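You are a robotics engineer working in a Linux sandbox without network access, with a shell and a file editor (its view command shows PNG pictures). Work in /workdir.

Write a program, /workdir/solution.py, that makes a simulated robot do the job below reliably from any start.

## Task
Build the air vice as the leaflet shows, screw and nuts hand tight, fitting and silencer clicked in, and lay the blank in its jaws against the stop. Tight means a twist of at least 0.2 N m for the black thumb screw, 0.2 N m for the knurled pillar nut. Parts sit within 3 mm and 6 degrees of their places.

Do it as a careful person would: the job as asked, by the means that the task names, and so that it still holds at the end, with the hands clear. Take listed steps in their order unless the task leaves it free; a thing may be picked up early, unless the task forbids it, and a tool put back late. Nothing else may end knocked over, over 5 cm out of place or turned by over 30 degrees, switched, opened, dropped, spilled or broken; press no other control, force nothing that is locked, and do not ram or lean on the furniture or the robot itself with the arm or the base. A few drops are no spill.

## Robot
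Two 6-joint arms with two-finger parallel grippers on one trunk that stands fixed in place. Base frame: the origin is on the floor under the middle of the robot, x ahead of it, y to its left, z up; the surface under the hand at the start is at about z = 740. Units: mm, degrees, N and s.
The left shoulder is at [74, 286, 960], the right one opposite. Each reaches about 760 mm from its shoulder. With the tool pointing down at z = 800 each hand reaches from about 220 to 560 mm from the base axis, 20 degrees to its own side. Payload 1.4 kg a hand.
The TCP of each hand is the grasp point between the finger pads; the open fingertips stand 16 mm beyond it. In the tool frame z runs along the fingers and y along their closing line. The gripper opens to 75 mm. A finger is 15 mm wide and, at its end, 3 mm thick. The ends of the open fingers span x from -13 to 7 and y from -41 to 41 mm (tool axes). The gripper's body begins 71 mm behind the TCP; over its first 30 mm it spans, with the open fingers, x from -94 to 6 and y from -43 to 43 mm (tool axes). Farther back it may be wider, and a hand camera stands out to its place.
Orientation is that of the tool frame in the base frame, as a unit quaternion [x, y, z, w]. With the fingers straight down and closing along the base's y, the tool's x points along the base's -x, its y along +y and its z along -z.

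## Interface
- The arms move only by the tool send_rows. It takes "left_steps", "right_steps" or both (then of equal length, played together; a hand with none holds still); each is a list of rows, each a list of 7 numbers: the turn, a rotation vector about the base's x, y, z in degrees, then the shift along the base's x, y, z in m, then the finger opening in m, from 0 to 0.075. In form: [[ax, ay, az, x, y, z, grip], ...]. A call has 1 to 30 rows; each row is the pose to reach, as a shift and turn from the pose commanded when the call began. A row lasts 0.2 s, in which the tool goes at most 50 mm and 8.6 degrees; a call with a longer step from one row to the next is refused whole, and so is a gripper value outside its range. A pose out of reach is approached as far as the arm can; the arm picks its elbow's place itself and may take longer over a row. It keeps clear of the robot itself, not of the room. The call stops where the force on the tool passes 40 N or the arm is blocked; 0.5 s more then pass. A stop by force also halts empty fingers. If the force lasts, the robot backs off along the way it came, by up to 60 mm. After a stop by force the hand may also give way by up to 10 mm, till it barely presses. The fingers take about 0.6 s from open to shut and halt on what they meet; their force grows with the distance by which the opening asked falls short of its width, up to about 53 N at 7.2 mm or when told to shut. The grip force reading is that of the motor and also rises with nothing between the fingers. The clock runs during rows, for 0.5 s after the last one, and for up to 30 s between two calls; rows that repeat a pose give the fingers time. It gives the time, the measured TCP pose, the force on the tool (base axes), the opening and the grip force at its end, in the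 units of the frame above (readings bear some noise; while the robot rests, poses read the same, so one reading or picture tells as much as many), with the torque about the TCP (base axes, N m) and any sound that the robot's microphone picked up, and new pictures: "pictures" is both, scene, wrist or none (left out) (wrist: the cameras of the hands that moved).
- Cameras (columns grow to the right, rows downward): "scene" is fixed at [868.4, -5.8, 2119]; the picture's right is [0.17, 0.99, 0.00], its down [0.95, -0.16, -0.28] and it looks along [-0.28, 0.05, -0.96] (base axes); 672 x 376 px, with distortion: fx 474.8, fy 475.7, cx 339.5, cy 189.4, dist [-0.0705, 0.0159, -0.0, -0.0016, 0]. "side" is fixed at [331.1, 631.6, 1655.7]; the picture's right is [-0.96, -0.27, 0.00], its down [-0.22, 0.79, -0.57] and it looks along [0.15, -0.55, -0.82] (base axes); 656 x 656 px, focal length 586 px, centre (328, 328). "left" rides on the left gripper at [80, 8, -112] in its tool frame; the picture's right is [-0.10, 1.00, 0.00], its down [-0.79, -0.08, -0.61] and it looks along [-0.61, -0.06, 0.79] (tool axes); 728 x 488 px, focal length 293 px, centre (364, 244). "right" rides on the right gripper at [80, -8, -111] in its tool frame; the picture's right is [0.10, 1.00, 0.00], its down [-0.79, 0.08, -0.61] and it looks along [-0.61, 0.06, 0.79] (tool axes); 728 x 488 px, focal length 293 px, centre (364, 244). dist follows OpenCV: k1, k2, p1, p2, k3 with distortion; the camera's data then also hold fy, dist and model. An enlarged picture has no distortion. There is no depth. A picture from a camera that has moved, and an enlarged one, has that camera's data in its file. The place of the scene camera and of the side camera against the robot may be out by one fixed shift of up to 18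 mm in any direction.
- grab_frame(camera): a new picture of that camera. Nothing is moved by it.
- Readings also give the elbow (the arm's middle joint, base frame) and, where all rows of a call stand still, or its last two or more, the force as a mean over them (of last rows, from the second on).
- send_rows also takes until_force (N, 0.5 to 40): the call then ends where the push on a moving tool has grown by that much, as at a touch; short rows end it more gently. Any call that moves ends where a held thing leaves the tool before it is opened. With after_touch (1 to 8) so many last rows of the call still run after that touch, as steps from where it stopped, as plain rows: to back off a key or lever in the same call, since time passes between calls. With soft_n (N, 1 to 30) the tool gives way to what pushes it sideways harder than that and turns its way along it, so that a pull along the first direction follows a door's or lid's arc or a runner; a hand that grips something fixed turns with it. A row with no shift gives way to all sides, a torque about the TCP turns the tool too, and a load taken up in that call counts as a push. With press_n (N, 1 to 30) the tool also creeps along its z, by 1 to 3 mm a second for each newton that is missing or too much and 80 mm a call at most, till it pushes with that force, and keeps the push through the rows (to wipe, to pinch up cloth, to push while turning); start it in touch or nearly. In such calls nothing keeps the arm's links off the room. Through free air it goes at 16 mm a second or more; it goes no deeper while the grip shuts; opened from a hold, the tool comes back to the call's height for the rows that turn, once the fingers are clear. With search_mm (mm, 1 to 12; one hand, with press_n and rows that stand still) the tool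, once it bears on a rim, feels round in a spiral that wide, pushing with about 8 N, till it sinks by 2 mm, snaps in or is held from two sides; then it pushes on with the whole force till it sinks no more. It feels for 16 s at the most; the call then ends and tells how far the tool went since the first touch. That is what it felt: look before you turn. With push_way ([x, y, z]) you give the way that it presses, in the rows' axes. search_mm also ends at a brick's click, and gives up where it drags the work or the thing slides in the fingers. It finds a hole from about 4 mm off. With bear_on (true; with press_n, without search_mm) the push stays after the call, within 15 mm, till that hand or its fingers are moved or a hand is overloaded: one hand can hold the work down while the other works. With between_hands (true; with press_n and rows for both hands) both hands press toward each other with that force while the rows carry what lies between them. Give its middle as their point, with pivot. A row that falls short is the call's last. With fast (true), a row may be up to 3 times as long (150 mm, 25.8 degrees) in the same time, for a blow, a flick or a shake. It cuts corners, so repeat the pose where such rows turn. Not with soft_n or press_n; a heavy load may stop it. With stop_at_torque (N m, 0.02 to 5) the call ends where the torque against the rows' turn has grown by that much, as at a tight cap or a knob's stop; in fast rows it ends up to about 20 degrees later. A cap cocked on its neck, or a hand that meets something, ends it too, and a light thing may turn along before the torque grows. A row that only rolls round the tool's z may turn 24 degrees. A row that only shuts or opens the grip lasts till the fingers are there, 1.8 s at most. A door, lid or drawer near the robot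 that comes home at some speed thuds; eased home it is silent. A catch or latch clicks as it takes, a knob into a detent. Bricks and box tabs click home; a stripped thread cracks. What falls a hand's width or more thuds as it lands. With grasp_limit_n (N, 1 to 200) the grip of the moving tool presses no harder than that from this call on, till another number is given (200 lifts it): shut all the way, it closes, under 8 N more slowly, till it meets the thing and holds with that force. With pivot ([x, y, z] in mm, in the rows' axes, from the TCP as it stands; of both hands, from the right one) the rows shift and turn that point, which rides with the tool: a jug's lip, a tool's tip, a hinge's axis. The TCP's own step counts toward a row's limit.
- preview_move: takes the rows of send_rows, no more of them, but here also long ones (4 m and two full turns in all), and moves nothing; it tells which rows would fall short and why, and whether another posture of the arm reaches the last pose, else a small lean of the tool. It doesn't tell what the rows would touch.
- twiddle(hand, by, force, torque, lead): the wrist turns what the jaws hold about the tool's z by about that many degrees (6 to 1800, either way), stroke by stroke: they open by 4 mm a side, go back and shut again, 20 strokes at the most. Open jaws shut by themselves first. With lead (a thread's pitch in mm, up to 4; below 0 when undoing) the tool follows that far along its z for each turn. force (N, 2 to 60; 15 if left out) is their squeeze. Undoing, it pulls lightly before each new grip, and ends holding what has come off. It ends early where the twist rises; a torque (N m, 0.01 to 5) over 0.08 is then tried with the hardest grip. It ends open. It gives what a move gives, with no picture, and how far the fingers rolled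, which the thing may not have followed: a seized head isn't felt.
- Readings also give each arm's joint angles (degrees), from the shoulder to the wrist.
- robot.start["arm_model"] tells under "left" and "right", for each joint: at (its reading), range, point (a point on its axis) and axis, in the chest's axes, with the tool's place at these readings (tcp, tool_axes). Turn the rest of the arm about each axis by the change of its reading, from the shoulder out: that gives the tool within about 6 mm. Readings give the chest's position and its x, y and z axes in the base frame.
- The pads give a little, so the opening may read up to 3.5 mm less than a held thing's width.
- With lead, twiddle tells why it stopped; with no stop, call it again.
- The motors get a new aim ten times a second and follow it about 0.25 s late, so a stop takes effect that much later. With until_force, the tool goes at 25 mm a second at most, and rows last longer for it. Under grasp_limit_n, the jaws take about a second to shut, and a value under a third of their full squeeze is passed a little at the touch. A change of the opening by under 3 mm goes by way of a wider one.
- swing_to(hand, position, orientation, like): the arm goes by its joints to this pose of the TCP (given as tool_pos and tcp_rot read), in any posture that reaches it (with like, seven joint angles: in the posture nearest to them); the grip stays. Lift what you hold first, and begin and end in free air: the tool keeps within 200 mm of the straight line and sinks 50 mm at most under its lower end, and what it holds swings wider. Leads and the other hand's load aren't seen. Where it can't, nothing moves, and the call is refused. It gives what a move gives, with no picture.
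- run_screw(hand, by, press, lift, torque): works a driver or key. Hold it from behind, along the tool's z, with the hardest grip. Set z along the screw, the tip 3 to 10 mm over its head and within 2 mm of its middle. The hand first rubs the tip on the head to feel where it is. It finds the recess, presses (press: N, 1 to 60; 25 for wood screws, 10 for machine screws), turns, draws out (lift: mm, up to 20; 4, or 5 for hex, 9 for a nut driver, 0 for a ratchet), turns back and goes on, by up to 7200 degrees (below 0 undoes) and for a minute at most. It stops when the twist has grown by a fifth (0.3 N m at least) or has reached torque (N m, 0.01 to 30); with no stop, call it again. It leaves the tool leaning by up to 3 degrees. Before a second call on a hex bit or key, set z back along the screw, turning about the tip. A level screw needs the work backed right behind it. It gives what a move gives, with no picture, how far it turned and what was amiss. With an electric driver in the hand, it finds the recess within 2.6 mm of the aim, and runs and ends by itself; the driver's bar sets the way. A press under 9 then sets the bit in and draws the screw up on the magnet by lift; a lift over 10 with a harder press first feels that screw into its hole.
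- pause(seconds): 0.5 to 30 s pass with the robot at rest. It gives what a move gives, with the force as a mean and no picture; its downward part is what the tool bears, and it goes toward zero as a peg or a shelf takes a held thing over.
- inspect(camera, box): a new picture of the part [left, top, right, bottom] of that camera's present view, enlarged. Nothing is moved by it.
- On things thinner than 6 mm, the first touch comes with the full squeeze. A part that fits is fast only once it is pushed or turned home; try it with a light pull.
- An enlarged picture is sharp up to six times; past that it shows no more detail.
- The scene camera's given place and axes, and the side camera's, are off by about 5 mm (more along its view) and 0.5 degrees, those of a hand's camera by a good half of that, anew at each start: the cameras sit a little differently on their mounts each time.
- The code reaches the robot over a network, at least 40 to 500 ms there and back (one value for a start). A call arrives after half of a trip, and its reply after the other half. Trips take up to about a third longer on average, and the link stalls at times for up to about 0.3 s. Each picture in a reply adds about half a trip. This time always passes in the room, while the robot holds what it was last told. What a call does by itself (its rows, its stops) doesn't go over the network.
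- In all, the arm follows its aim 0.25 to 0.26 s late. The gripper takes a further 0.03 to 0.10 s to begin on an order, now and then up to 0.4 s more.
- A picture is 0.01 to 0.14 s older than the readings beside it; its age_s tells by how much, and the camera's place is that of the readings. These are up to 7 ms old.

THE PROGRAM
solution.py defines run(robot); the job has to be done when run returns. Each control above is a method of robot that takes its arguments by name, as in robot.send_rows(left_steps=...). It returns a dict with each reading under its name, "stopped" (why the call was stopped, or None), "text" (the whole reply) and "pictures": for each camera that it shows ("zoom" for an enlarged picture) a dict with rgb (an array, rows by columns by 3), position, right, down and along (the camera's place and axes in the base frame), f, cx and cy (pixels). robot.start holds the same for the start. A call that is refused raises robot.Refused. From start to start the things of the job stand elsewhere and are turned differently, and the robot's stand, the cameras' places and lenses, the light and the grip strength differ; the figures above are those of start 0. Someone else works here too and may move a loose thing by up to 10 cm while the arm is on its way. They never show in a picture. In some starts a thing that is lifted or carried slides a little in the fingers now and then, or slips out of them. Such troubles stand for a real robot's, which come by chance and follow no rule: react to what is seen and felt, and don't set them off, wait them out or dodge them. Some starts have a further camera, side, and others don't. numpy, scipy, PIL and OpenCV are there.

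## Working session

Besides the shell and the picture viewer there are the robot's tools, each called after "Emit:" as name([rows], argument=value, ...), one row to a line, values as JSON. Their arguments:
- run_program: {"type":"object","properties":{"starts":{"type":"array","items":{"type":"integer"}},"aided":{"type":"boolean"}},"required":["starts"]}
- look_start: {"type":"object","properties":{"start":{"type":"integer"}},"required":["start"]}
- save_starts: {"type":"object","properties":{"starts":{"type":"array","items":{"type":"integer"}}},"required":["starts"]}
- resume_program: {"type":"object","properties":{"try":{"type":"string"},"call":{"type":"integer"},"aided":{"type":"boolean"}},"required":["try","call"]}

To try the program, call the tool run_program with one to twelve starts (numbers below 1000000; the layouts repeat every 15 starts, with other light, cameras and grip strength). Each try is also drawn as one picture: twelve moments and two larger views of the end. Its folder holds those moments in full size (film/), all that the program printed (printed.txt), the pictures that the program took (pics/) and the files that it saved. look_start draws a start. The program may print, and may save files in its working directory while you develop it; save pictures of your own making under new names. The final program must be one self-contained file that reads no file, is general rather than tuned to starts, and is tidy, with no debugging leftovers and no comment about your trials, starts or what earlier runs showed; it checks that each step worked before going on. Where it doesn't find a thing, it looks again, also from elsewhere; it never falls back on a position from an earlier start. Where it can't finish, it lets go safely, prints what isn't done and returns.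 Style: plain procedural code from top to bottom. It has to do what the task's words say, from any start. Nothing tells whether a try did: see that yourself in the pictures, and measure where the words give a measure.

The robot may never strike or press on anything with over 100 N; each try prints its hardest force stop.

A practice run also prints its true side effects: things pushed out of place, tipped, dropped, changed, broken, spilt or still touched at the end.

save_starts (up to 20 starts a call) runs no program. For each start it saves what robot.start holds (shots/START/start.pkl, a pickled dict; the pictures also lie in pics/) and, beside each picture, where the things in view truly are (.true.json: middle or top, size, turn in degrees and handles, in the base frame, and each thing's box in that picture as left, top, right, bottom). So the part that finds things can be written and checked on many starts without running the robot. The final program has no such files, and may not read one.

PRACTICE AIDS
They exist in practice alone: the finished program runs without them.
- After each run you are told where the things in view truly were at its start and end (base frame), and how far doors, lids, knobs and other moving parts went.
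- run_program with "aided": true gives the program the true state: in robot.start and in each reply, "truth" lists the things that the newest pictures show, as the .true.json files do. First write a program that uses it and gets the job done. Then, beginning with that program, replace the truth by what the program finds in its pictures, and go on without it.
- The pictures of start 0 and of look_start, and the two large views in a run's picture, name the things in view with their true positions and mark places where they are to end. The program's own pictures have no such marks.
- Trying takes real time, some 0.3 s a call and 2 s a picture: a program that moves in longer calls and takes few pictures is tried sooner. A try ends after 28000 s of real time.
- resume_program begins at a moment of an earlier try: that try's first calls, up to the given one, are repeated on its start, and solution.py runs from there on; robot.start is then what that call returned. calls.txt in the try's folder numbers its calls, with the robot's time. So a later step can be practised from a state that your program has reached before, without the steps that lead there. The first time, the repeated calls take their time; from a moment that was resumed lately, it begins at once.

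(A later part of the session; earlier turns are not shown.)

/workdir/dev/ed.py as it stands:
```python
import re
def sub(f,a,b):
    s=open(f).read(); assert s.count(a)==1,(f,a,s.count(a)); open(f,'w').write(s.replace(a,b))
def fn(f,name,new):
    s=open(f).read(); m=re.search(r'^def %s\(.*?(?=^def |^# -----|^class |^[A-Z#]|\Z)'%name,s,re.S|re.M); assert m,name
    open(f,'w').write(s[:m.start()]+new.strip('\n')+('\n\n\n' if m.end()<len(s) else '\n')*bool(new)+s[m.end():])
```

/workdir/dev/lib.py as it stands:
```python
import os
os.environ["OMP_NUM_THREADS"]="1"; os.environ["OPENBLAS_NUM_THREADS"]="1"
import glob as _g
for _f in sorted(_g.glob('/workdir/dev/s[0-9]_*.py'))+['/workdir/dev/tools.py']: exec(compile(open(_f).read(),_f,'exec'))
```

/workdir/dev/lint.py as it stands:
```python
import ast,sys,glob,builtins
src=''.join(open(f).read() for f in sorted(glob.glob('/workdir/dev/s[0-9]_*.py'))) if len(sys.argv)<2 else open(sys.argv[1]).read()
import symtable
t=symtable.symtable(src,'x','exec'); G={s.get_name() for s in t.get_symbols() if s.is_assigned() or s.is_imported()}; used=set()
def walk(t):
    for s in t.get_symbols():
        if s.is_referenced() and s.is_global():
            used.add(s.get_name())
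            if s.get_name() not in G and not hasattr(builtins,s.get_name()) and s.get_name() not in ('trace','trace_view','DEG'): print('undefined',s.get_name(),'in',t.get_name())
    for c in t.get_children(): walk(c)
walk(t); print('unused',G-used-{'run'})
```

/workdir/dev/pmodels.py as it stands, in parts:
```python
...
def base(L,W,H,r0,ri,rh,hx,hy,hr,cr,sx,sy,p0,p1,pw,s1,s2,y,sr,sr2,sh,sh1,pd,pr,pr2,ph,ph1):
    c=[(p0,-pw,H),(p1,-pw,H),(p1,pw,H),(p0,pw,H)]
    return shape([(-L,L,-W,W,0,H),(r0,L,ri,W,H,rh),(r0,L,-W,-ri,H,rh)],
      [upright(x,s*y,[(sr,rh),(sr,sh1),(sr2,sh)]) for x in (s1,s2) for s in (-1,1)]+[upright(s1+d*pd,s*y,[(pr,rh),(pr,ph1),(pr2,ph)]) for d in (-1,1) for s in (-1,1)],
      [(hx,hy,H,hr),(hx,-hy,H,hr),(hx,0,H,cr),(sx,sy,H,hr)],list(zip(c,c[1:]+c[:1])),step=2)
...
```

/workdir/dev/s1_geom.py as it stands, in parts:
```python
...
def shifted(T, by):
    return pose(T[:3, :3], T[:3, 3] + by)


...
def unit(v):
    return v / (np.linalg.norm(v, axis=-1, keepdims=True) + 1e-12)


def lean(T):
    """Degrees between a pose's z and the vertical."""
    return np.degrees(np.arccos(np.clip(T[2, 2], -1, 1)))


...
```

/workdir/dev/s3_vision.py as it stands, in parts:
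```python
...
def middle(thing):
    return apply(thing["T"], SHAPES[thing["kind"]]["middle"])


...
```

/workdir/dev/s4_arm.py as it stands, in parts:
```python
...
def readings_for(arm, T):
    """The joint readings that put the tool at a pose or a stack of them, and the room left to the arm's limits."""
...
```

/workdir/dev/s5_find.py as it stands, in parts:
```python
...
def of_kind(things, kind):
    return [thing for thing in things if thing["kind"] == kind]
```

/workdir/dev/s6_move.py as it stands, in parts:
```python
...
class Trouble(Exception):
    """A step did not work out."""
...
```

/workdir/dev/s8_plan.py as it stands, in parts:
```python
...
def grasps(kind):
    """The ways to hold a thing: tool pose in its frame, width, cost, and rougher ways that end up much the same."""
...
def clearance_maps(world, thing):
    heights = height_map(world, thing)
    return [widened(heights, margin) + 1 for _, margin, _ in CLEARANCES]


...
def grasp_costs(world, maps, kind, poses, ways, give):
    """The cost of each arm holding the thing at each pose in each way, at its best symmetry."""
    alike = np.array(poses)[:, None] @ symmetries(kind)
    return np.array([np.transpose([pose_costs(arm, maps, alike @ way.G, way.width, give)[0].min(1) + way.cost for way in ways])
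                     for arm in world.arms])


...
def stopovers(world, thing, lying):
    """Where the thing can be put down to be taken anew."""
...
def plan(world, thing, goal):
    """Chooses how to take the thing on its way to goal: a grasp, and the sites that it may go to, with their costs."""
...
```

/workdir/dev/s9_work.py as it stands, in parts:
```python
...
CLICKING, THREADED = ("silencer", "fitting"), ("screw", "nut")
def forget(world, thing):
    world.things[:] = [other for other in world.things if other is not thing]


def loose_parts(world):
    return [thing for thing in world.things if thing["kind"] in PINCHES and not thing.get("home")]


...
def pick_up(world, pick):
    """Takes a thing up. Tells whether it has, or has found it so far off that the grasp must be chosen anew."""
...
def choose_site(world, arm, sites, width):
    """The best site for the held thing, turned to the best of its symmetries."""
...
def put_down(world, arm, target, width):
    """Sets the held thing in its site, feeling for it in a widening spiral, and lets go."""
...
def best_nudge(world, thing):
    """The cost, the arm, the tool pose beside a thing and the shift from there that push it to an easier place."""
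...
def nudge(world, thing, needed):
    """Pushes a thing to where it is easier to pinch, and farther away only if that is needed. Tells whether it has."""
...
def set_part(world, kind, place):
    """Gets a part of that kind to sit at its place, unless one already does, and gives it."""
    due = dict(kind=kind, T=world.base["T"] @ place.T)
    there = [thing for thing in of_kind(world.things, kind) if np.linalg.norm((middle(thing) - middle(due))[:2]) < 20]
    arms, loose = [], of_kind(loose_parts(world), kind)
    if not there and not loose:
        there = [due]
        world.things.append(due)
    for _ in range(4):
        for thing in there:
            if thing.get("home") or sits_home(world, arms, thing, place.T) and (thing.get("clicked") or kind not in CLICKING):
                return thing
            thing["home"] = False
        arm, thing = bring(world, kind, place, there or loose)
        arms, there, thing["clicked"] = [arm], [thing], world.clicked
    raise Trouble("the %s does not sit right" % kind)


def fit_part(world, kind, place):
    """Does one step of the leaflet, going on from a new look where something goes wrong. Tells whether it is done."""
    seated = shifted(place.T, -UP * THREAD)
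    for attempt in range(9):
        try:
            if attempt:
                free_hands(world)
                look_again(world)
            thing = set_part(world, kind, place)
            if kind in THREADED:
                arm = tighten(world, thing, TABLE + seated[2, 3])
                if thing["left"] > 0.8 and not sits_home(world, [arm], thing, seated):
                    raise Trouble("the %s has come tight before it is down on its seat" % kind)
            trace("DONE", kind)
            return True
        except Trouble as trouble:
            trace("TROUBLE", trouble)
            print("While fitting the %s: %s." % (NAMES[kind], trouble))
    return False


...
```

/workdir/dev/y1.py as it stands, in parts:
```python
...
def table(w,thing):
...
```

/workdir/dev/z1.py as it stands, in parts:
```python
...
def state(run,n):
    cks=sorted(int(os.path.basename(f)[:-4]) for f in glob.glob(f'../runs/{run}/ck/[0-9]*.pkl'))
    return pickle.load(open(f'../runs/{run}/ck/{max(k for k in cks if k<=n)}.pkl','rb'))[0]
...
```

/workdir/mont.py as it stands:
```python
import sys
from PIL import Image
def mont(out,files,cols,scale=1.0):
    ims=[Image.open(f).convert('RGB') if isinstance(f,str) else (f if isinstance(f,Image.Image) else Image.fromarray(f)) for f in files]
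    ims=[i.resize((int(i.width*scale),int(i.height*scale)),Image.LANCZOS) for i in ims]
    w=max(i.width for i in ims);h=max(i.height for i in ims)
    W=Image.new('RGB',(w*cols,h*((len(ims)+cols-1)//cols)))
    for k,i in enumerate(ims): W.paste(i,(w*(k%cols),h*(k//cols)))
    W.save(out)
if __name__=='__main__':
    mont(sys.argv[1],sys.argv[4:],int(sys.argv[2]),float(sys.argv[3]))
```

```bash
cd /workdir; ls runs/048_start64/o | head -5; ls runs/048_start64/o | grep -E "survey|again"; ls runs/048_start64/ck | sort -n | head -8; cat dev/z1.py; cat dev/tools.py; for k in 0 1 2 3 4 5 6 7 8 9 10 11 12 13 14; do echo -n "L$k: "; for d in runs/04*_start* runs/03[2-9]_start*; do s=${d##*start}; if [ $((s%15)) = $k ] && ls $d/o/*survey* >/dev/null 2>&1; then echo -n "${d#runs/} "; fi; done; echo; done
```

```text
0014_1_survey.jpg
0045_2_examine.jpg
0045_3_examine.jpg
0049_4_examine.jpg
0049_5_examine.jpg
0014_1_survey.jpg
0270_31_again.jpg
0936_82_again.jpg
0963_86_again.jpg
0990_90_again.jpg
1007_92_again.jpg
1024_94_again.jpg
1041_96_again.jpg
1058_98_again.jpg
1085_102_again.jpg
start.pkl
15.pkl
16.pkl
18.pkl
20.pkl
22.pkl
24.pkl
26.pkl
from lib import *
import re
from PIL import Image
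def load_view(run,n,T):
    calls=[int(l.split()[0]) for l in open(f'../runs/{run}/calls.txt') if l.split()[-1] in ('inspect','grab_frame')]
    files=sorted(glob.glob(f'../runs/{run}/pics/*.png'),key=lambda f:int(os.path.basename(f).split('_')[0]))
    f=[files[calls.index(n)-len(calls)]]
    j=json.load(open(f[0][:-4]+'.json')); j['rgb']=np.array(Image.open(f[0]).convert('RGB'))
    return dict(make_view(j),T=T)
def state(run,n):
    cks=sorted(int(os.path.basename(f)[:-4]) for f in glob.glob(f'../runs/{run}/ck/[0-9]*.pkl'))
    return pickle.load(open(f'../runs/{run}/ck/{max(k for k in cks if k<=n)}.pkl','rb'))[0]
if __name__=='__main__':
  for run in sys.argv[1:]:
    for l in open(f'../runs/{run}/log.txt'):
        m=re.match(r'\[(\d+) .*?\] closely (\w+) (\S+) \d+ \[(.*?)\]',l)
        if not m: continue
        n=int(m[1]); w=state(run,n); arm=[a for a in w.arms if not a.parked][0]
        th=min(of_kind(w.things,m[2]),key=lambda t:np.linalg.norm(middle(t)-hand(arm)[:3,3]))
        v=load_view(run,n,hand(arm)@arm.camera)
        if v is None: continue
        r=search([th],[v],solids(w,th),spread((4,4,6),(.5,.5,2)),middle(th),16)
        sd=np.sqrt(np.diag(np.linalg.inv(r['known']+np.linalg.inv(spread((4,4,6),(.5,.5,2))))))[2]
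        print(run[-2:],n,arm.name[0],m[2][:5],'%.2f>%.2f'%(float(m[3]),r['support']),'z %.1f>%.1f(%.1f)'%(float(m[4].split()[2]),pose_twist(r['X'],middle(th))[2],sd),middle(th)[:2].round().astype(int),arm.angles[1:4].round().astype(int))
import pickle,sys,glob,json
sys.path.insert(0,'/workdir')
from mont import mont
np.set_printoptions(precision=2,suppress=True,linewidth=200)
def overlay(view,things,blockers=(),im=None,col=(0,255,0),s=1):
    if im is None: im=cv2.resize(view['image'],None,fx=s,fy=s,interpolation=cv2.INTER_CUBIC)
    P,_,_=visible_edges(view,things,blockers,4/s,5000)
    for u,v in (project(view,P)[0]+.5)*s-.5: cv2.circle(im,(int(round(u*8)),int(round(v*8))),6,col,-1,cv2.LINE_AA,3)
    return im
def truth(i):
    d={}
    for f in glob.glob(f'/workdir/shots/{i}/pics/*.true.json'):
        for t in json.load(open(f))['things']: d[(t['name'],tuple(t['centre']))]=t
    return [tthing(t) for t in d.values()]
KIND={'short dowel pin':'dowel','fixed jaw':'fixed','sliding jaw':'slider','keeper strip':'keeper','stepped soft jaw':'soft','air cylinder':'cylinder','rod guard':'guard','orange tipped stop pin':'pin','trial blank':'blank','black thumb screw':'screw','knurled pillar nut':'nut'}
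def tthing(t):
    k=KIND[t['name']]; R=rz(t['yaw'])
    return dict(kind=k,T=pose(R,np.array(t['centre'])-R@SHAPES[k]['middle']),tilt=t['tilt'])
def fit_dims(kind,obs,fixed=(),rounds=5,sig=1.5):
    # obs: list of dict(views,T,blockers,prior)
    f,d=PM[kind]; names=[n for n in d if n not in fixed]; d0=dict(d)
    for n in names: d[n]+=np.random.uniform(-.01,.01)
    for rd in range(rounds):
        SHAPES[kind]=f(**d); S0=SHAPES[kind]
        pert=[f(**{**d,n:d[n]+1e-5}) for n in names]
        n=len(names); A=np.zeros((n+6*len(obs),)*2); b=np.zeros(len(A)); rms=[]
        A[:n,:n]=np.eye(n)/sig**2; b[:n]=[(d0[k]-d[k])/sig**2 for k in names]
        for oi,o in enumerate(obs):
            sl=np.r_[np.arange(n),n+6*oi+np.arange(6)]; th=dict(kind=kind,T=o['T'])
            A[np.ix_(sl[n:],sl[n:])]+=np.linalg.inv(o.get('prior',spread(5,3)))*(30 if 'mean' in o else 1)
            if 'mean' in o: b[sl[n:]]-=30*np.linalg.inv(o['prior'])@pose_twist(o['T']@inv(o['mean']),o['mean'][:3,3])
            for v in o['views']:
                eye=v['T'][:3,3]; SHAPES[kind]=S0; P,D,_=outline(th,eye); dP=[]
                for S in pert: SHAPES[kind]=S; dP.append((outline(th,eye)[0]-P)/1e-5)
                SHAPES[kind]=S0
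                at,z=project(v,P); k=(z>20)&(at>5).all(1)&(at<v['size']-6).all(1)&~hidden(P,eye,[th]+o.get('blockers',[]))
                if k.sum()<5: continue
                P,D,z=P[k],D[k],z[k]; dP=np.array(dP)[:,k]; at,N=edge_normals(v,P,D)
                w=max(1.0,np.median(v['f']/z)*[1,.6,.35,.2,.1,.1,.1,.1][rd]); off,st=edges_across(v,at,N,min(2*w+1,9.9))
                W=st*np.exp(-.5*(off/w)**2); tot=W.sum(1); e=(W**2*off).sum(1)/((W**2).sum(1)+1e-12)
                push=(np.c_[N*v['f'],-((at-v['c'])*N).sum(1)]/z[:,None])@v['T'][:3,:3].T
                J=np.c_[(dP*push).sum(2).T,push,np.cross(P-o['T'][:3,3],push)]; tr=tot**2/(tot**2+.08)
                A[np.ix_(sl,sl)]+=J.T@(J*tr[:,None]); b[sl]+=J.T@(tr*e); rms.append((np.sqrt((tr*e*e).sum()/tr.sum()),tr.mean()))
        x=np.linalg.solve(A,b)
        for i,k in enumerate(names): d[k]+=x[i]
        for oi,o in enumerate(obs): o['T']=twist_pose(x[n+6*oi:n+6*oi+6],o['T'][:3,3])@o['T']
    SHAPES[kind]=f(**d); sd=np.sqrt(np.diag(np.linalg.inv(A)))
    print(kind,' '.join('%s=%.2f%s'%(k,d[k],'(%.1f)'%s if s>.1 else '') for k,s in zip(names,sd)),'| rms,found',np.mean(rms,0))
def save_dims(): json.dump({k:v[1] for k,v in PM.items()},open('/workdir/dev/dims.json','w'))
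def tool(r,h): return pose(Rotation.from_quat(r[h+'_tcp_rot']).as_matrix(),r[h+'_tool_pos'])
def rectify(v,T,ax,lim,at,s=5,g=10):
    # plane of frame T spanned by axes ax=(i,j); lim=(a0,a1,b0,b1); third coordinate = at
    a=np.arange(lim[0],lim[1],1/s); b=np.arange(lim[2],lim[3],1/s); P=np.full((len(b),len(a),3),float(at))
    P[...,ax[0]]=a[None]; P[...,ax[1]]=b[:,None]
    im=cv2.remap(v['image'],project(v,apply(T,P))[0].astype(np.float32),None,cv2.INTER_CUBIC); o=im.copy()
    for x in np.arange(np.ceil(lim[0]/g)*g,lim[1],g): u=int((x-lim[0])*s); cv2.line(o,(u,0),(u,len(b)),(255,255,0)); cv2.putText(im,'%g'%x,(u+1,10),0,.35,(255,255,255)); cv2.putText(o,'%g'%x,(u+1,10),0,.35,(255,255,255))
    for y in np.arange(np.ceil(lim[2]/g)*g,lim[3],g): u=int((y-lim[2])*s); cv2.line(o,(0,u),(len(a),u),(255,255,0)); cv2.putText(im,'%g'%y,(1,u-1),0,.35,(255,255,255)); cv2.putText(o,'%g'%y,(1,u-1),0,.35,(255,255,255))
    return cv2.addWeighted(im,.75,o,.25,0)
# ---- development tracing (not in the final program)
import time,os,copy
DEG=np.array([1,1,1,57.3,57.3,57.3]); _L={'n':0,'t':0,'pic':0,'t0':time.time()}
def trace(*a):
    if a[0]=='TROUBLE': LIMIT['troubles']-=1
    with open('log.txt','a') as f: print('[%d %.0fs %.0fr]'%(_L['n'],_L['t'],time.time()-_L['t0']),*[('%.2f'%x if isinstance(x,(float,np.floating)) else x) for x in a],file=f)
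def trace_view(name,view,things,blockers=()):
    os.makedirs('o',exist_ok=True); _L['pic']+=1
    cv2.imwrite('o/%04d_%d_%s.jpg'%(_L['n'],_L['pic'],name),(overlay(view,things,blockers) if things else view['image'])[...,::-1])
LIMIT=dict(real=3600,troubles=8)
class Cap(BaseException): pass
class Spy:
    def __init__(s,robot): s.r=robot; s.start=robot.start; s.Refused=robot.Refused; s.truth=None
    def __getattr__(s,k):
        def f(**kw):
            if time.time()-_L['t0']>LIMIT['real'] or LIMIT['troubles']<0: raise Cap()
            r=getattr(s.r,k)(**kw); _L['n']+=1; _L['t']=r.get('time_s',_L['t'])
            if r.get('truth'): s.truth=r['truth']
            if r.get('stopped'): trace('STOPPED',r['stopped'])
            for l in r.get('text','').split('\n'):
                if l and k in ('send_rows','swing_to') and not l.startswith(('left','right','stop','time_s','chest','truth')): trace('TEXT',l[:300])
            return r
        return f
def checkpoint(world,name,say=True):
    os.makedirs('ck',exist_ok=True)
    if not os.path.exists('ck/start.pkl'): pickle.dump(world.robot.start,open('ck/start.pkl','wb'))
    w=copy.copy(world); w.robot=None; w.grasps={}; w.top=None; pickle.dump((w,dict(_L)),open('ck/%d.pkl'%_L['n'],'wb'))
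    if say: trace('CHECKPOINT',name)
def restore(robot,path,n=None):
    if n is None: world,L,start=pickle.load(open(path,'rb'))
    else: (world,L),start=(pickle.load(open(f'/workdir/runs/{path}/ck/{k}.pkl','rb')) for k in (n,'start'))
    _L.update(n=L['n'],t=L['t']); world.robot=robot; robot.start=start; world.grasps={}; world.clicked=False; world.ghosts=getattr(world,"ghosts",[]); world.barren=getattr(world,"barren",[]); [vars(a).setdefault("failures",[]) for a in world.arms]
    if not of_kind(world.things,'beam'): world.things.append(dict(kind='beam',T=pose(p=(10.5,4,0))))
    return world
_drive=drive
def drive(world,*a,**k):
    r=_drive(world,*a,**k); checkpoint(world,'',False); return r
def true_of(world,name):
    t=world.robot.truth or []
    return [(x['centre'],x['yaw'],x['tilt']) for x in (t if isinstance(t,list) else t['things']) if name in x['name']]
L0: 040_start30 041_start45 048_start15 036_start0 
L1: 046_start16 
L2: 032_start17 
L3: 047_start18 036_start3 
L4: 040_start34 041_start49 046_start19 048_start64 036_start4 
L5: 047_start20 
L6: 040_start36 036_start6 
L7: 047_start37 048_start52 032_start22 
L8: 041_start38 
L9: 040_start39 032_start24 
L10: 046_start25 
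L11: 041_start41 046_start26 
L12: 047_start27 
L13: 048_start28 
L14: 032_start29 
```

```bash
cd /workdir; python3 mont.py v/m.png 2 0.5 runs/048_start64/o/0014_1_survey.jpg runs/048_start64/o/0936_82_again.jpg; python3 -c "
from PIL import Image; print(Image.open('v/m.png').size)"
```

```text
(2096, 452)
```

View /workdir/v/m.png

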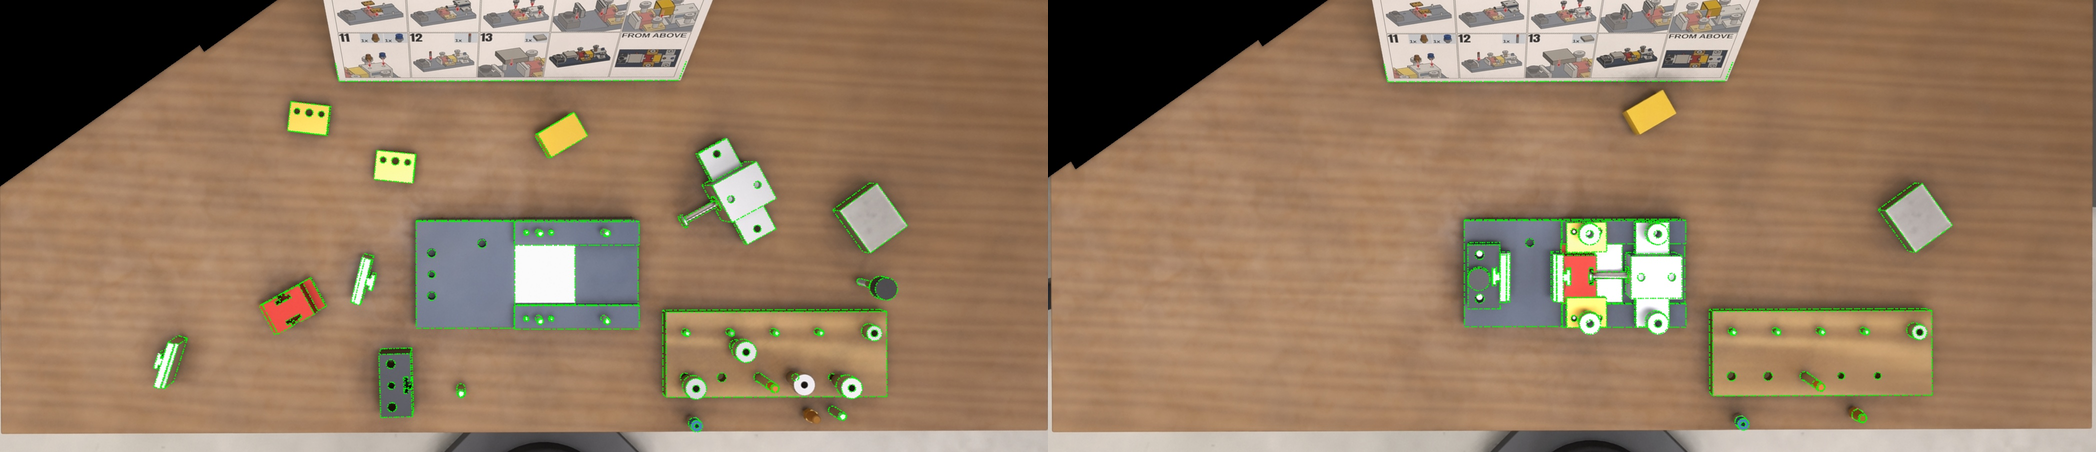

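```bash
cd /workdir/dev; cat > y7.py <<'E'
exec(open('z1.py').read().split("if __name")[0])
import lib
lib.trace=lambda *a: None
RUNS={0:'048_start15',1:'046_start16',2:'032_start17',3:'047_start18',4:'048_start64',5:'047_start20',6:'040_start36',7:'048_start52',8:'041_start38',9:'040_start39',10:'046_start25',11:'046_start26',12:'047_start27',13:'048_start28',14:'032_start29'}
def at_step(run,k):
    L=open(f'../runs/{run}/log.txt').read().split('\n')
    ns=[int(l[1:].split()[0]) for l in L if '] DONE' in l]
    first=[int(l[1:].split()[0]) for l in L if '] plan' in l][0]
    n=([first]+ns)[k]
    w=state(run,n); w.grasps={}
    for a in w.arms: a.local=np.eye(4); a.failures=[]
    if not of_kind(w.things,'beam'): w.things.append(dict(kind='beam',T=np.eye(4)))
    return w
def built(w,upto=14):
    b=[dict(kind=kind,T=w.base['T']@shifted(place.T,-UP*THREAD*(kind in THREADED))) for kind,place in STEPS[:upto]]
    return SimpleNamespace(**dict(vars(w),things=w.things+b))
def cost(w,t): return grasp_costs(w,clearance_maps(w,t),t['kind'],[t['T']],grasps(t['kind']),4.0).min()
if __name__=='__main__':
  for k,run in RUNS.items():
    w=at_step(run,0); out=[]
    for t in loose_parts(w):
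        d=min(np.linalg.norm(middle(t)-a.shoulder) for a in w.arms)
        if d>620:
            bare=SimpleNamespace(**dict(vars(w),things=[x for x in w.things if x is t or x['kind'] not in PINCHES]))
            up=[i for i,s in enumerate(STEPS) if s[0]==t['kind']][-1]
            out.append('%s%s d%.0f now %.1f bare %.1f built %.1f'%(t['kind'],middle(t)[:2].round().astype(int),d,cost(w,t),cost(bare,t),cost(built(bare,up),t)))
    print(k,'; '.join(out),flush=True)
E
time python3 y7.py
```

```text
0 blank[737 -76] d743 now 1000.0 bare 1000.0 built 1000.0; keeper[668 304] d645 now 1000.0 bare 0.5 built 0.5; keeper[720  87] d726 now 1000.0 bare 1000.0 built 1000.0
1 blank[ 667 -381] d647 now 1000.0 bare 3.6 built 3.6; cylinder[ 709 -202] d686 now 1.1 bare 1.1 built 1.1; soft[716 307] d686 now 7.0 bare 7.0 built 7.0
2 
3 blank[ 694 -255] d670 now 1.4 bare 1.4 built 1.4; keeper[736 538] d749 now 1000.0 bare 1000.0 built 1000.0; cylinder[ 664 -104] d665 now 1.0 bare 0.4 built 0.4; soft[657 546] d676 now 1000.0 bare 3.0 built 3.0
4 blank[ 653 -325] d630 now 1000.0 bare 0.4 built 0.4; guard[754  57] d763 now 1000.0 bare 1000.0 built 1000.0; keeper[775 366] d750 now 1000.0 bare 1000.0 built 1000.0; keeper[716 260] d691 now 12.4 bare 0.7 built 0.7; cylinder[ 674 -138] d666 now 1.6 bare 1.6 built 1.6
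5 blank[ 647 -311] d623 now 1.5 bare 1.2 built 1.2; cylinder[ 645 -172] d631 now 0.2 bare 0.2 built 0.2; keeper[666  41] d693 now 1000.0 bare 1000.0 built 1000.0; keeper[746 329] d720 now 1000.0 bare 1000.0 built 1000.0
6 blank[ 770 -187] d749 now 1000.0 bare 1000.0 built 1000.0; keeper[651 347] d631 now 0.4 bare 0.4 built 1.0; dowel[682 -14] d715 now 1.1 bare 0.8 built 0.8
7 guard[690   6] d724 now 1000.0 bare 1000.0 built 1000.0; keeper[669 105] d674 now 1000.0 bare 1000.0 built 1000.0; keeper[703 298] d678 now 1.4 bare 1.4 built 1.4
8 blank[ 754 -231] d729 now 1000.0 bare 1000.0 built 1000.0; cylinder[626 -90] d635 now 2.3 bare 1.2 built 1.2; keeper[729 109] d729 now 1000.0 bare 1000.0 built 1000.0; keeper[661 456] d657 now 2.6 bare 0.4 built 0.4
9 keeper[672 285] d649 now 2.3 bare 2.3 built 2.3; keeper[689 418] d675 now 1.4 bare 1.4 built 1.4; cylinder[ 648 -103] d652 now 1.7 bare 0.2 built 0.2
10 blank[611 -89] d626 now 1.2 bare 1.2 built 1.2; guard[619  13] d660 now 3.4 bare 1.0 built 1.0; keeper[713 294] d688 now 13.5 bare 13.5 built 1000.0; soft[664 435] d650 now 1.0 bare 1.0 built 1.0; cylinder[ 718 -103] d715 now 1000.0 bare 1.4 built 1.4; slider[621 555] d650 now 1.9 bare 0.4 built 0.4
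11 
12 guard[ 761 -139] d747 now 1000.0 bare 1000.0 built 1000.0; soft[695 302] d665 now 0.5 bare 0.5 built 4.9; keeper[753 109] d751 now 1000.0 bare 1000.0 built 1000.0; cylinder[ 646 -169] d633 now 0.2 bare 0.2 built 0.2
13 guard[750  35] d767 now 1000.0 bare 1000.0 built 1000.0; blank[ 750 -186] d731 now 1000.0 bare 1000.0 built 1000.0; keeper[658 287] d636 now 0.5 bare 0.5 built 0.5; keeper[657 463] d655 now 5.2 bare 0.4 built 0.4
14 blank[ 669 -204] d652 now 2.2 bare 1.4 built 1.4; keeper[685 325] d661 now 1000.0 bare 1000.0 built 1000.0
real	3m41.072s
user	3m32.243s
sys	0m0.806s
```

```bash
cd /workdir; for r in 048_start15 047_start18 048_start64 047_start20 040_start36 048_start52 041_start38 047_start27 048_start28 046_start19 046_start25 046_start16; do echo "== $r"; grep -E "\] (nudge |plan (guard|blank|keeper))" runs/$r/log.txt | sed -E 's/^\[([0-9]+) [^]]*\]/\1/' | awk '{ if ($2=="nudge") printf "%s N %s %s %.0f; ", $1,$3,substr($4,1,1),$5; else printf "%s P %s %s %s %s %s; ", $1,$3,substr($4,1,1),$5,$6,$7 }' | cut -c1-700; echo; done
```

```text
== 048_start15
215 P keeper l pick 0.55 direct; 225 P keeper l pick 0.47 direct; 242 N keeper l 14; 249 N keeper l -0; 257 P keeper l rough pick 13.36; 257 N keeper l 2; 265 P keeper l rough pick 8.20; 275 P keeper l pick 0.06 direct; 701 P guard r pick 1.51 direct; 714 P guard l pick 0.13 direct; 818 N blank r -2; 828 P blank r rough pick 6.19; 839 P blank l pick 0.06 direct; 

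== 047_start18
186 P keeper l pick 0.53 direct; 226 N keeper l 16; 233 N keeper l 3; 241 P keeper l pick 1.91 direct; 251 P keeper l pick 0.06 direct; 700 P guard r pick 0.09 direct; 713 P guard l pick 0.13 direct; 806 P blank r pick 1.39 direct; 820 P blank l pick 0.06 direct; 

== 048_start64
241 P keeper l rough pick 5.53; 251 P keeper l pick 0.65 direct; 270 P keeper l pick 3.68 direct; 298 N keeper l -8; 305 P keeper l pick 0.89 direct; 317 P keeper l pick 0.06 direct; 894 N guard l 30; 901 N guard l 36; 908 N guard l 41; 915 N guard l 38; 939 N guard l 35; 966 N guard l 41; 1061 N guard l 41; 

== 047_start20
176 P keeper l rough pick 9.42; 176 P keeper l rough pick 7.77; 186 N keeper l -8; 194 P keeper l rough pick 3.01; 206 P keeper l pick 0.65 direct; 222 P keeper l rough pick 9.47; 222 N keeper l -5; 229 P keeper l rough pick 7.46; 247 P keeper l pick 6.40 direct; 258 P keeper l pick 0.06 direct; 743 P guard r pick 1.23 direct; 814 P blank r pick 1.24 direct; 828 P blank l pick 0.06 direct; 

== 040_start36
292 P keeper l pick 0.00 direct; 292 P keeper l rough pick 2.13; 302 P keeper l pick 0.47 direct; 319 P keeper l rough pick 2.13; 329 P keeper l pick 0.06 direct; 801 P guard r pick 0.36 direct; 875 P blank r rough pick 13.51; 875 N blank r -6; 900 P blank r rough pick 8.19; 900 N blank r -10; 909 P blank r pick 1.55 direct; 920 P blank l pick 0.06 direct; 947 P blank l pick 0.71 direct; 971 P blank l pick 0.72 direct; 

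== 048_start52
207 P keeper l rough pick 13.46; 207 P keeper l pick 1.81 direct; 217 P keeper l pick 0.65 direct; 235 P keeper l rough pick 12.78; 235 N keeper l 15; 242 P keeper l rough pick 8.57; 264 P keeper l pick 2.26 direct; 935 N guard r -4; 945 P guard r pick 4.31 direct; 1016 P blank r pick 0.06 direct; 1029 P blank l pick 0.06 direct; 

== 041_start38
220 P keeper l pick 0.78 direct; 237 N keeper l -9; 245 P keeper l rough pick 6.83; 255 P keeper l pick 0.02 direct; 636 P guard r pick 0.36 direct; 649 P guard l pick 0.13 direct; 725 P blank r rough pick 5.63; 739 P blank l pick 0.02 direct; 

== 047_start27
229 P keeper l pick 0.74 direct; 246 N keeper l 18; 253 N keeper l 9; 272 N keeper l 8; 280 P keeper l pick 6.55 direct; 290 P keeper l pick 0.06 direct; 864 N guard r -7; 874 P guard r pick 1.78 direct; 884 P guard l pick 1.13 direct; 902 P guard l rough pick 1.85; 912 P guard l pick 1.13 direct; 986 P blank r pick 0.22 direct; 1000 P blank l pick 0.13 direct; 

== 048_start28
190 P keeper l pick 0.45 direct; 190 P keeper l pick 0.42 direct; 206 P keeper l pick 0.50 direct; 206 P keeper l pick 0.24 direct; 218 P keeper l pick 0.06 direct; 238 P keeper l pick 0.51 direct; 248 P keeper l pick 0.06 direct; 690 N guard l 17; 697 N guard l -7; 704 P guard r rough pick 3.83; 717 P guard l pick 0.13 direct; 792 P blank r rough pick 10.97; 792 N blank r -7; 802 P blank r pick 1.99 direct; 813 P blank l pick 0.02 direct; 

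== 046_start19
263 P keeper l rough pick 6.28; 273 N keeper l -8; 280 P keeper l pick 1.35 direct; 297 N keeper l -8; 304 P keeper l pick 1.48 direct; 315 P keeper l pick 0.06 direct; 883 N guard l 23; 890 N guard l 30; 907 N guard l 24; 914 N guard l 23; 921 N guard l 23; 928 P guard l rough pick 21.44; 928 N guard l 19; 935 P guard l rough pick 13.02; 935 N guard l 26; 942 P guard l rough pick 13.43; 942 N guard l 26; 949 P guard l rough pick 12.40; 949 N guard l 26; 956 P guard l rough pick 13.64; 956 N guard l 25; 963 P guard l rough pick 14.16; 963 N guard l 26; 970 P guard l rough pick 14.97; 992 P guard l pick 0.24 direct; 1195 P blank r pick 0.37 direct; 1216 P blank r pick 0.36 direct; 1227 P blan

== 046_start25
207 P keeper l rough pick 5.03; 207 P keeper l pick 0.76 direct; 226 P keeper l rough pick 5.17; 236 P keeper l pick 0.06 direct; 279 P blank r pick 1.24 direct; 289 N cylinder r -8; 765 P guard r pick 0.96 direct; 778 P guard l pick 1.13 direct; 867 P blank r pick 0.13 direct; 880 P blank l pick 0.06 direct; 

== 046_start16
259 P keeper l pick 0.99 direct; 259 P keeper l pick 0.82 direct; 276 P keeper l pick 0.99 direct; 286 P keeper l pick 0.17 direct; 899 P guard r pick 0.36 direct; 914 P guard r pick 0.13 direct; 994 P blank r pick 3.30 direct; 1007 P blank l pick 0.13 direct; 1033 P blank l pick 1.04 direct; 
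```

```bash
cd /workdir/dev; cat > y8.py <<'E'
exec(open('y7.py').read().split("if __name")[0].replace('''.split("''','''.split("if __name")[0])#''')) if False else None
src=open('y7.py').read(); exec(src[:src.rindex("if __name__")])
def chain(w,t):
    s=''
    for hop in range(6):
        t0=time.time()
        goal=stopovers(w,t,False)[0]
        p=plan(w,t,goal)
        s+=' P%.0f'%(p.cost if p.total<NEVER else 999)
        if p.total<NEVER and p.cost<6+hop: s+=p.arm.name[0]+'~'*p.rough; break
        c,arm,T,shift=best_nudge(w,t)
        if c>=NEVER: s+=' nonudge'; break
        n=np.linalg.norm(shift); m=min((12,25,45),key=lambda l:min(abs(n-l-g) for g in (9,15,22)))
        s+=' N%s%.0f%s t%.0f J%.0f'%(arm.name[0],c-np.linalg.norm(middle(t)-arm.shoulder)/2,(unit(shift)*m)[:2].round().astype(int),180-lean(T),readings_for(arm,T)[0][2])
        t['T']=shifted(t['T'],unit(shift)*m)
    return s
if __name__=='__main__':
  k=int(sys.argv[1]); kind=sys.argv[2]
  for step in map(int,sys.argv[3:]):
    w=at_step(RUNS[k],step); t=max(of_kind(w.things,kind),key=lambda t:middle(t)[0])
    print(k,kind,step,chain(w,t),flush=True)
E
(python3 y8.py 4 guard 0 4 7 8; python3 y8.py 7 guard 0 7) > a.txt 2>&1 & (python3 y8.py 13 guard 0 7; python3 y8.py 12 guard 0 7;  python3 y8.py 0 blank 0 7) > b.txt 2>&1; wait; cat a.txt b.txt
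```

```text
4 guard 0  P999 Nl18[-39 -23] t65 J38 P18 Nl4[-23  39] t60 J42 P8 Nl9[-6 10] t55 J56 P6l~
4 guard 4  P999 Nl17[-39 -23] t65 J36 P17 Nl6[-23  39] t60 J43 P8l~
4 guard 7  P999 Nl20[-39 -23] t60 J37 P999 Nl11[-23  39] t60 J43 P8l~
4 guard 8  P999 Nl20[-39 -23] t60 J32 P999 Nl13[-23  39] t55 J38 P8l~
7 guard 0  P6 Nl-5[-25 -38] t55 J59 P4r~
7 guard 7  P10 Nl-5[-25 -38] t55 J59 P3r~
13 guard 0  P999 Nl17[-31  32] t70 J35 P8 Nl-8[-31  32] t60 J48 P2l
13 guard 7  P999 Nl17[-31  32] t70 J35 P10 Nl-8[-31  32] t60 J48 P2l
12 guard 0  P999 Nr19[ -3 -45] t60 J43 P10 Nr13[ -3 -45] t50 J49 P6r~
12 guard 7  P999 Nr19[ -3 -45] t60 J43 P10 Nr12[ -3 -45] t50 J49 P5r~
0 blank 0  P999 Nr11[-12 -43] t60 J45 P999 Nr6[ -7 -24] t60 J60 P15 Nr-1[-24   7] t60 J58 P7r~
0 blank 7  P999 Nr11[-12 -43] t60 J45 P999 Nr6[ -7 -24] t60 J60 P15 Nr-1[-24   7] t60 J58 P7r~
```

```bash
cd /workdir; rm -rf bak; mkdir bak; cp dev/s[0-9]_*.py bak/; cd dev; python3 - <<'E'
from ed import *
fn('s9_work.py','bring','''def lies_far(world, thing):
    return thing["kind"] not in ROUND and all(np.linalg.norm(middle(thing) - arm.shoulder) > 670 for arm in world.arms)


def get_hold(world, place, things):
    """Takes up the part of these that is handiest for that place, nudging it nearer where need be. Gives the grasp."""
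    goal, kind = SimpleNamespace(**dict(vars(place), T=world.base["T"] @ place.T)), things[0]["kind"]
    for attempt in range(10):
        pick = min((plan(world, thing, goal) for thing in things), key=lambda pick: pick.total)
        things, beyond = [pick.thing], pick.total >= NEVER
        if (beyond or lies_far(world, pick.thing) and pick.cost > 6 + attempt) and nudge(world, pick.thing, beyond):
            continue
        if beyond:
            forget(world, pick.thing)
            world.ghosts.append(pick.thing)
            break
        if pick_up(world, pick):
            return pick
    raise Trouble("the %s is out of reach" % kind)


def bring(world, place, things):
    """Takes one of these parts to its place, by way of others where need be. Gives the arm and the part."""
    for _ in range(8):
        pick = get_hold(world, place, things)
        things, target = [pick.thing], choose_site(world, pick.arm, pick.sites, pick.width)
        put_down(world, pick.arm, target, pick.width)
        if target.final:
            return pick.arm, pick.thing
    raise Trouble("no way is found to take the %s to its place" % things[0]["kind"])


def fetch_far_parts(world, steps):
    """Brings the far parts for these steps to the near side of the table."""
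    for kind, place in steps:
        far = [thing for thing in of_kind(loose_parts(world), kind) if lies_far(world, thing)]
        if far:
            pick = get_hold(world, place, far)
            sites = [s for s in pick.sites if not s.final] or stopovers(world, pick.thing, True)
            put_down(world, pick.arm, choose_site(world, pick.arm, sites, pick.width), pick.width)
''')
sub('s9_work.py','bring(world, kind, place, there or loose)','bring(world, place, there or loose)')
sub('s9_work.py','''            thing = set_part(world, kind, place)
            if kind in THREADED:''','''            if kind == "cylinder" and attempt < 5:
                fetch_far_parts(world, [step for step in STEPS if step[0] != kind])  # the built vice would bar the way
            thing = set_part(world, kind, place)
            if kind in THREADED:''')
E
python3 lint.py; cd ..; W=150 dev/G 048_start52 160 176 alight; echo ....; W=150 dev/G 048_start52 660 790 alight turned twist left bear| cut -c1-130 | head -90
```

```text
unused {'PLATE'}
161 twist 15.00 0.02 [-1.3 1.1 -0.7] 25.90 [-4.9 -0.5 -0.1]
162 twist 15.00 0.00 [-1.2 0. -0.7] 25.90 [-10.3 2.1 -0.9]
163 twist 15.00 -0.01 [-1. -0.2 -0.7] 25.90 [-10.6 1.6 -0.2]
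164 twist 15.00 0.19 [-2.4 -0. -0.9] 25.90 [-2.1 -1. 0.4]
165 twist 9.29 0.40 [-2.4 0.5 -0.9] 25.90 [0. -0.6 0.3]
166 twist 2.50 0.37 [-1.4 -0.4 -0.8] 25.90 [-7.4 -0.6 -0.6]
167 twist 2.86 0.50 [-2.4 0.3 -0.8] 25.90 [1.9 -0.9 0.3]
168 left -0.09 False
169 DONE screw
169 plan slider left pick 0.14 direct 0.27 0.27 via 1000.00 tilt 30.74 J3 113.47
171 closely slider 0.94 406 [5.75 6.58 5.35 0.74 0.02 -0.09]
172 TROUBLE the fingers have landed on something beside the slider
....
677 DONE nut
680 vice 0.83 162 [0.07 -0.02 0. -0. -0. -0.]
681 HOME? nut 0.30 177 [3.6 -5.02 -28.17 4.88 26.72 -8.96]
684 vice 0.80 86 [-0.19 -0.07 0. -0. -0. 0.1]
685 HOME? nut 0.39 186 [-2.87 8.13 -10.81 -25.01 2.19 -4.09]
685 TROUBLE the nut is not to be seen at its place
696 group base 0.83 0 [0.12 0.16 0. 0. -0. -0.12]
696 group rack 0.96 0 [0.11 -0.09 -0. 0. -0. 0.06]
701 examine ['nut'] [514. -92. 761.] nut 0.53 [513. -92. 758.] 127.04
708 examine ['nut'] [436. 738. 758.] nut 0.32 [445. 764. 774.] 111.93
715 examine ['nut'] [734. -541. 758.] nut 0.30 [722. -525. 774.] 154.96
722 examine ['nut'] [736. 738. 758.] nut 0.49 [755. 734. 777.] 20.77
726 examine ['nut'] [472. 736. 758.] nut 0.34 [459. 755. 781.] 25.83
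733 examine ['nut'] [694. -539. 758.] nut 0.27 [712. -520. 775.] 67.30
736 vice 0.90 119 [-0.01 0.01 0. 0. -0. 0.08]
737 HOME? nut 0.29 176 [1.53 -2.42 -5.17 -22.84 26.52 -0.23]
740 vice 0.83 146 [-0.19 -0.15 0. -0. -0. 0.14]
741 HOME? nut 0.28 230 [1.64 0.38 -5.38 1.43 -0.01 0.02]
741 TROUBLE the nut is not to be seen at its place
752 group base 0.83 0 [0.2 0.16 0. -0. -0. -0.14]
752 group rack 0.96 0 [0.02 -0.01 -0. 0. -0. 0.02]
757 examine ['nut'] [514. -92. 761.] nut 0.59 [515. -93. 757.] 125.64
764 examine ['nut'] [435. 738. 758.] nut 0.32 [439. 760. 773.] 91.23
771 examine ['nut'] [734. -541. 758.] nut 0.30 [726. -535. 770.] 154.23
778 examine ['nut'] [735. 738. 758.] nut 0.49 [752. 732. 774.] 20.32
782 examine ['nut'] [472. 737. 758.] nut 0.29 [464. 756. 782.] 25.28
789 examine ['nut'] [695. -539. 758.] nut 0.30 [700. -523. 777.] 154.90
789 plan nut right pick 8.39 direct 2000.00 0.19 via 9.00 tilt 22.27 J3 35.11
```

```bash
cd /workdir; grep examine runs/048_start52/log.txt | head -12 | cut -c1-150; ls runs/048_start52/o | grep -E "^(0171|0701|0757|001|0696)"; python3 mont.py v/m.png 3 0.8 runs/048_start52/o/0171* runs/048_start52/o/0701*; python3 mont.py v/m2.png 1 0.6 runs/048_start52/o/*survey* runs/048_start52/o/0696*again*;  W=150 dev/G 048_start52 169 190
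```

```text
[188 414s 523r] examine ['slider'] [443. 491. 756.] slider 0.89 [442. 493. 758.] 1.11
[264 609s 778r] examine ['keeper'] [548.  40. 767.] keeper 0.88 [551.  37. 766.] 178.90
[461 1090s 1269r] examine ['nut'] [514. -92. 761.] nut 0.58 [515. -93. 757.] 125.70
[468 1108s 1280r] examine ['nut'] [436. 738. 758.] nut 0.32 [442. 764. 767.] 90.95
[475 1126s 1290r] examine ['nut'] [ 734. -541.  758.] nut 0.28 [ 709. -520.  779.] 154.54
[482 1144s 1300r] examine ['nut'] [736. 737. 758.] nut 0.45 [748. 729. 776.] 18.24
[486 1154s 1308r] examine ['nut'] [473. 737. 758.] nut 0.33 [469. 734. 781.] 89.70
[493 1172s 1317r] examine ['nut'] [ 695. -540.  758.] nut 0.28 [ 687. -523.  756.] 49.72
[497 1183s 1325r] examine ['nut'] [ 467. -215.  798.] nut 0.31 [ 488. -193.  817.] 77.48
[701 1771s 1801r] examine ['nut'] [514. -92. 761.] nut 0.53 [513. -92. 758.] 127.04
[708 1789s 1813r] examine ['nut'] [436. 738. 758.] nut 0.32 [445. 764. 774.] 111.93
[715 1806s 1825r] examine ['nut'] [ 734. -541.  758.] nut 0.30 [ 722. -525.  774.] 154.96
0012_1_survey.jpg
0171_20_closely.jpg
0696_78_again.jpg
0701_79_examine.jpg
0701_80_examine.jpg
0757_94_examine.jpg
0757_95_examine.jpg
169 DONE screw
169 plan slider left pick 0.14 direct 0.27 0.27 via 1000.00 tilt 30.74 J3 113.47
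170 alight [-6.4 -3.7 -6.3 -0.6 1.2 0.1] J3 111 True
171 closely slider 0.94 406 [5.75 6.58 5.35 0.74 0.02 -0.09]
172 alight [6.6 3.8 7. 0.5 -0.9 0.2] J3 112 False
172 TROUBLE the fingers have landed on something beside the slider
183 group base 0.89 0 [0.03 0.05 0. 0. -0.01 0.03]
183 group rack 0.95 0 [-0. 0.08 -0. 0. -0. 0.03]
185 alight [-0.2 1.5 -0.4 0.5 -0.1 -0.1] J3 83 True
187 alight [1.2 0.2 1.1 0.4 -0.1 0.1] J3 84 True
188 examine ['slider'] [443. 491. 756.] slider 0.89 [442. 493. 758.] 1.11
188 plan slider left pick 0.72 direct 2.16 0.27 via 1000.00 tilt 20.00 J3 108.71
189 alight [0.5 -0.9 -0.2 -0.2 -0.1 -0.2] J3 106 True
190 closely slider 0.86 472 [0.64 1.15 1.89 0.38 0.01 0.94]
```

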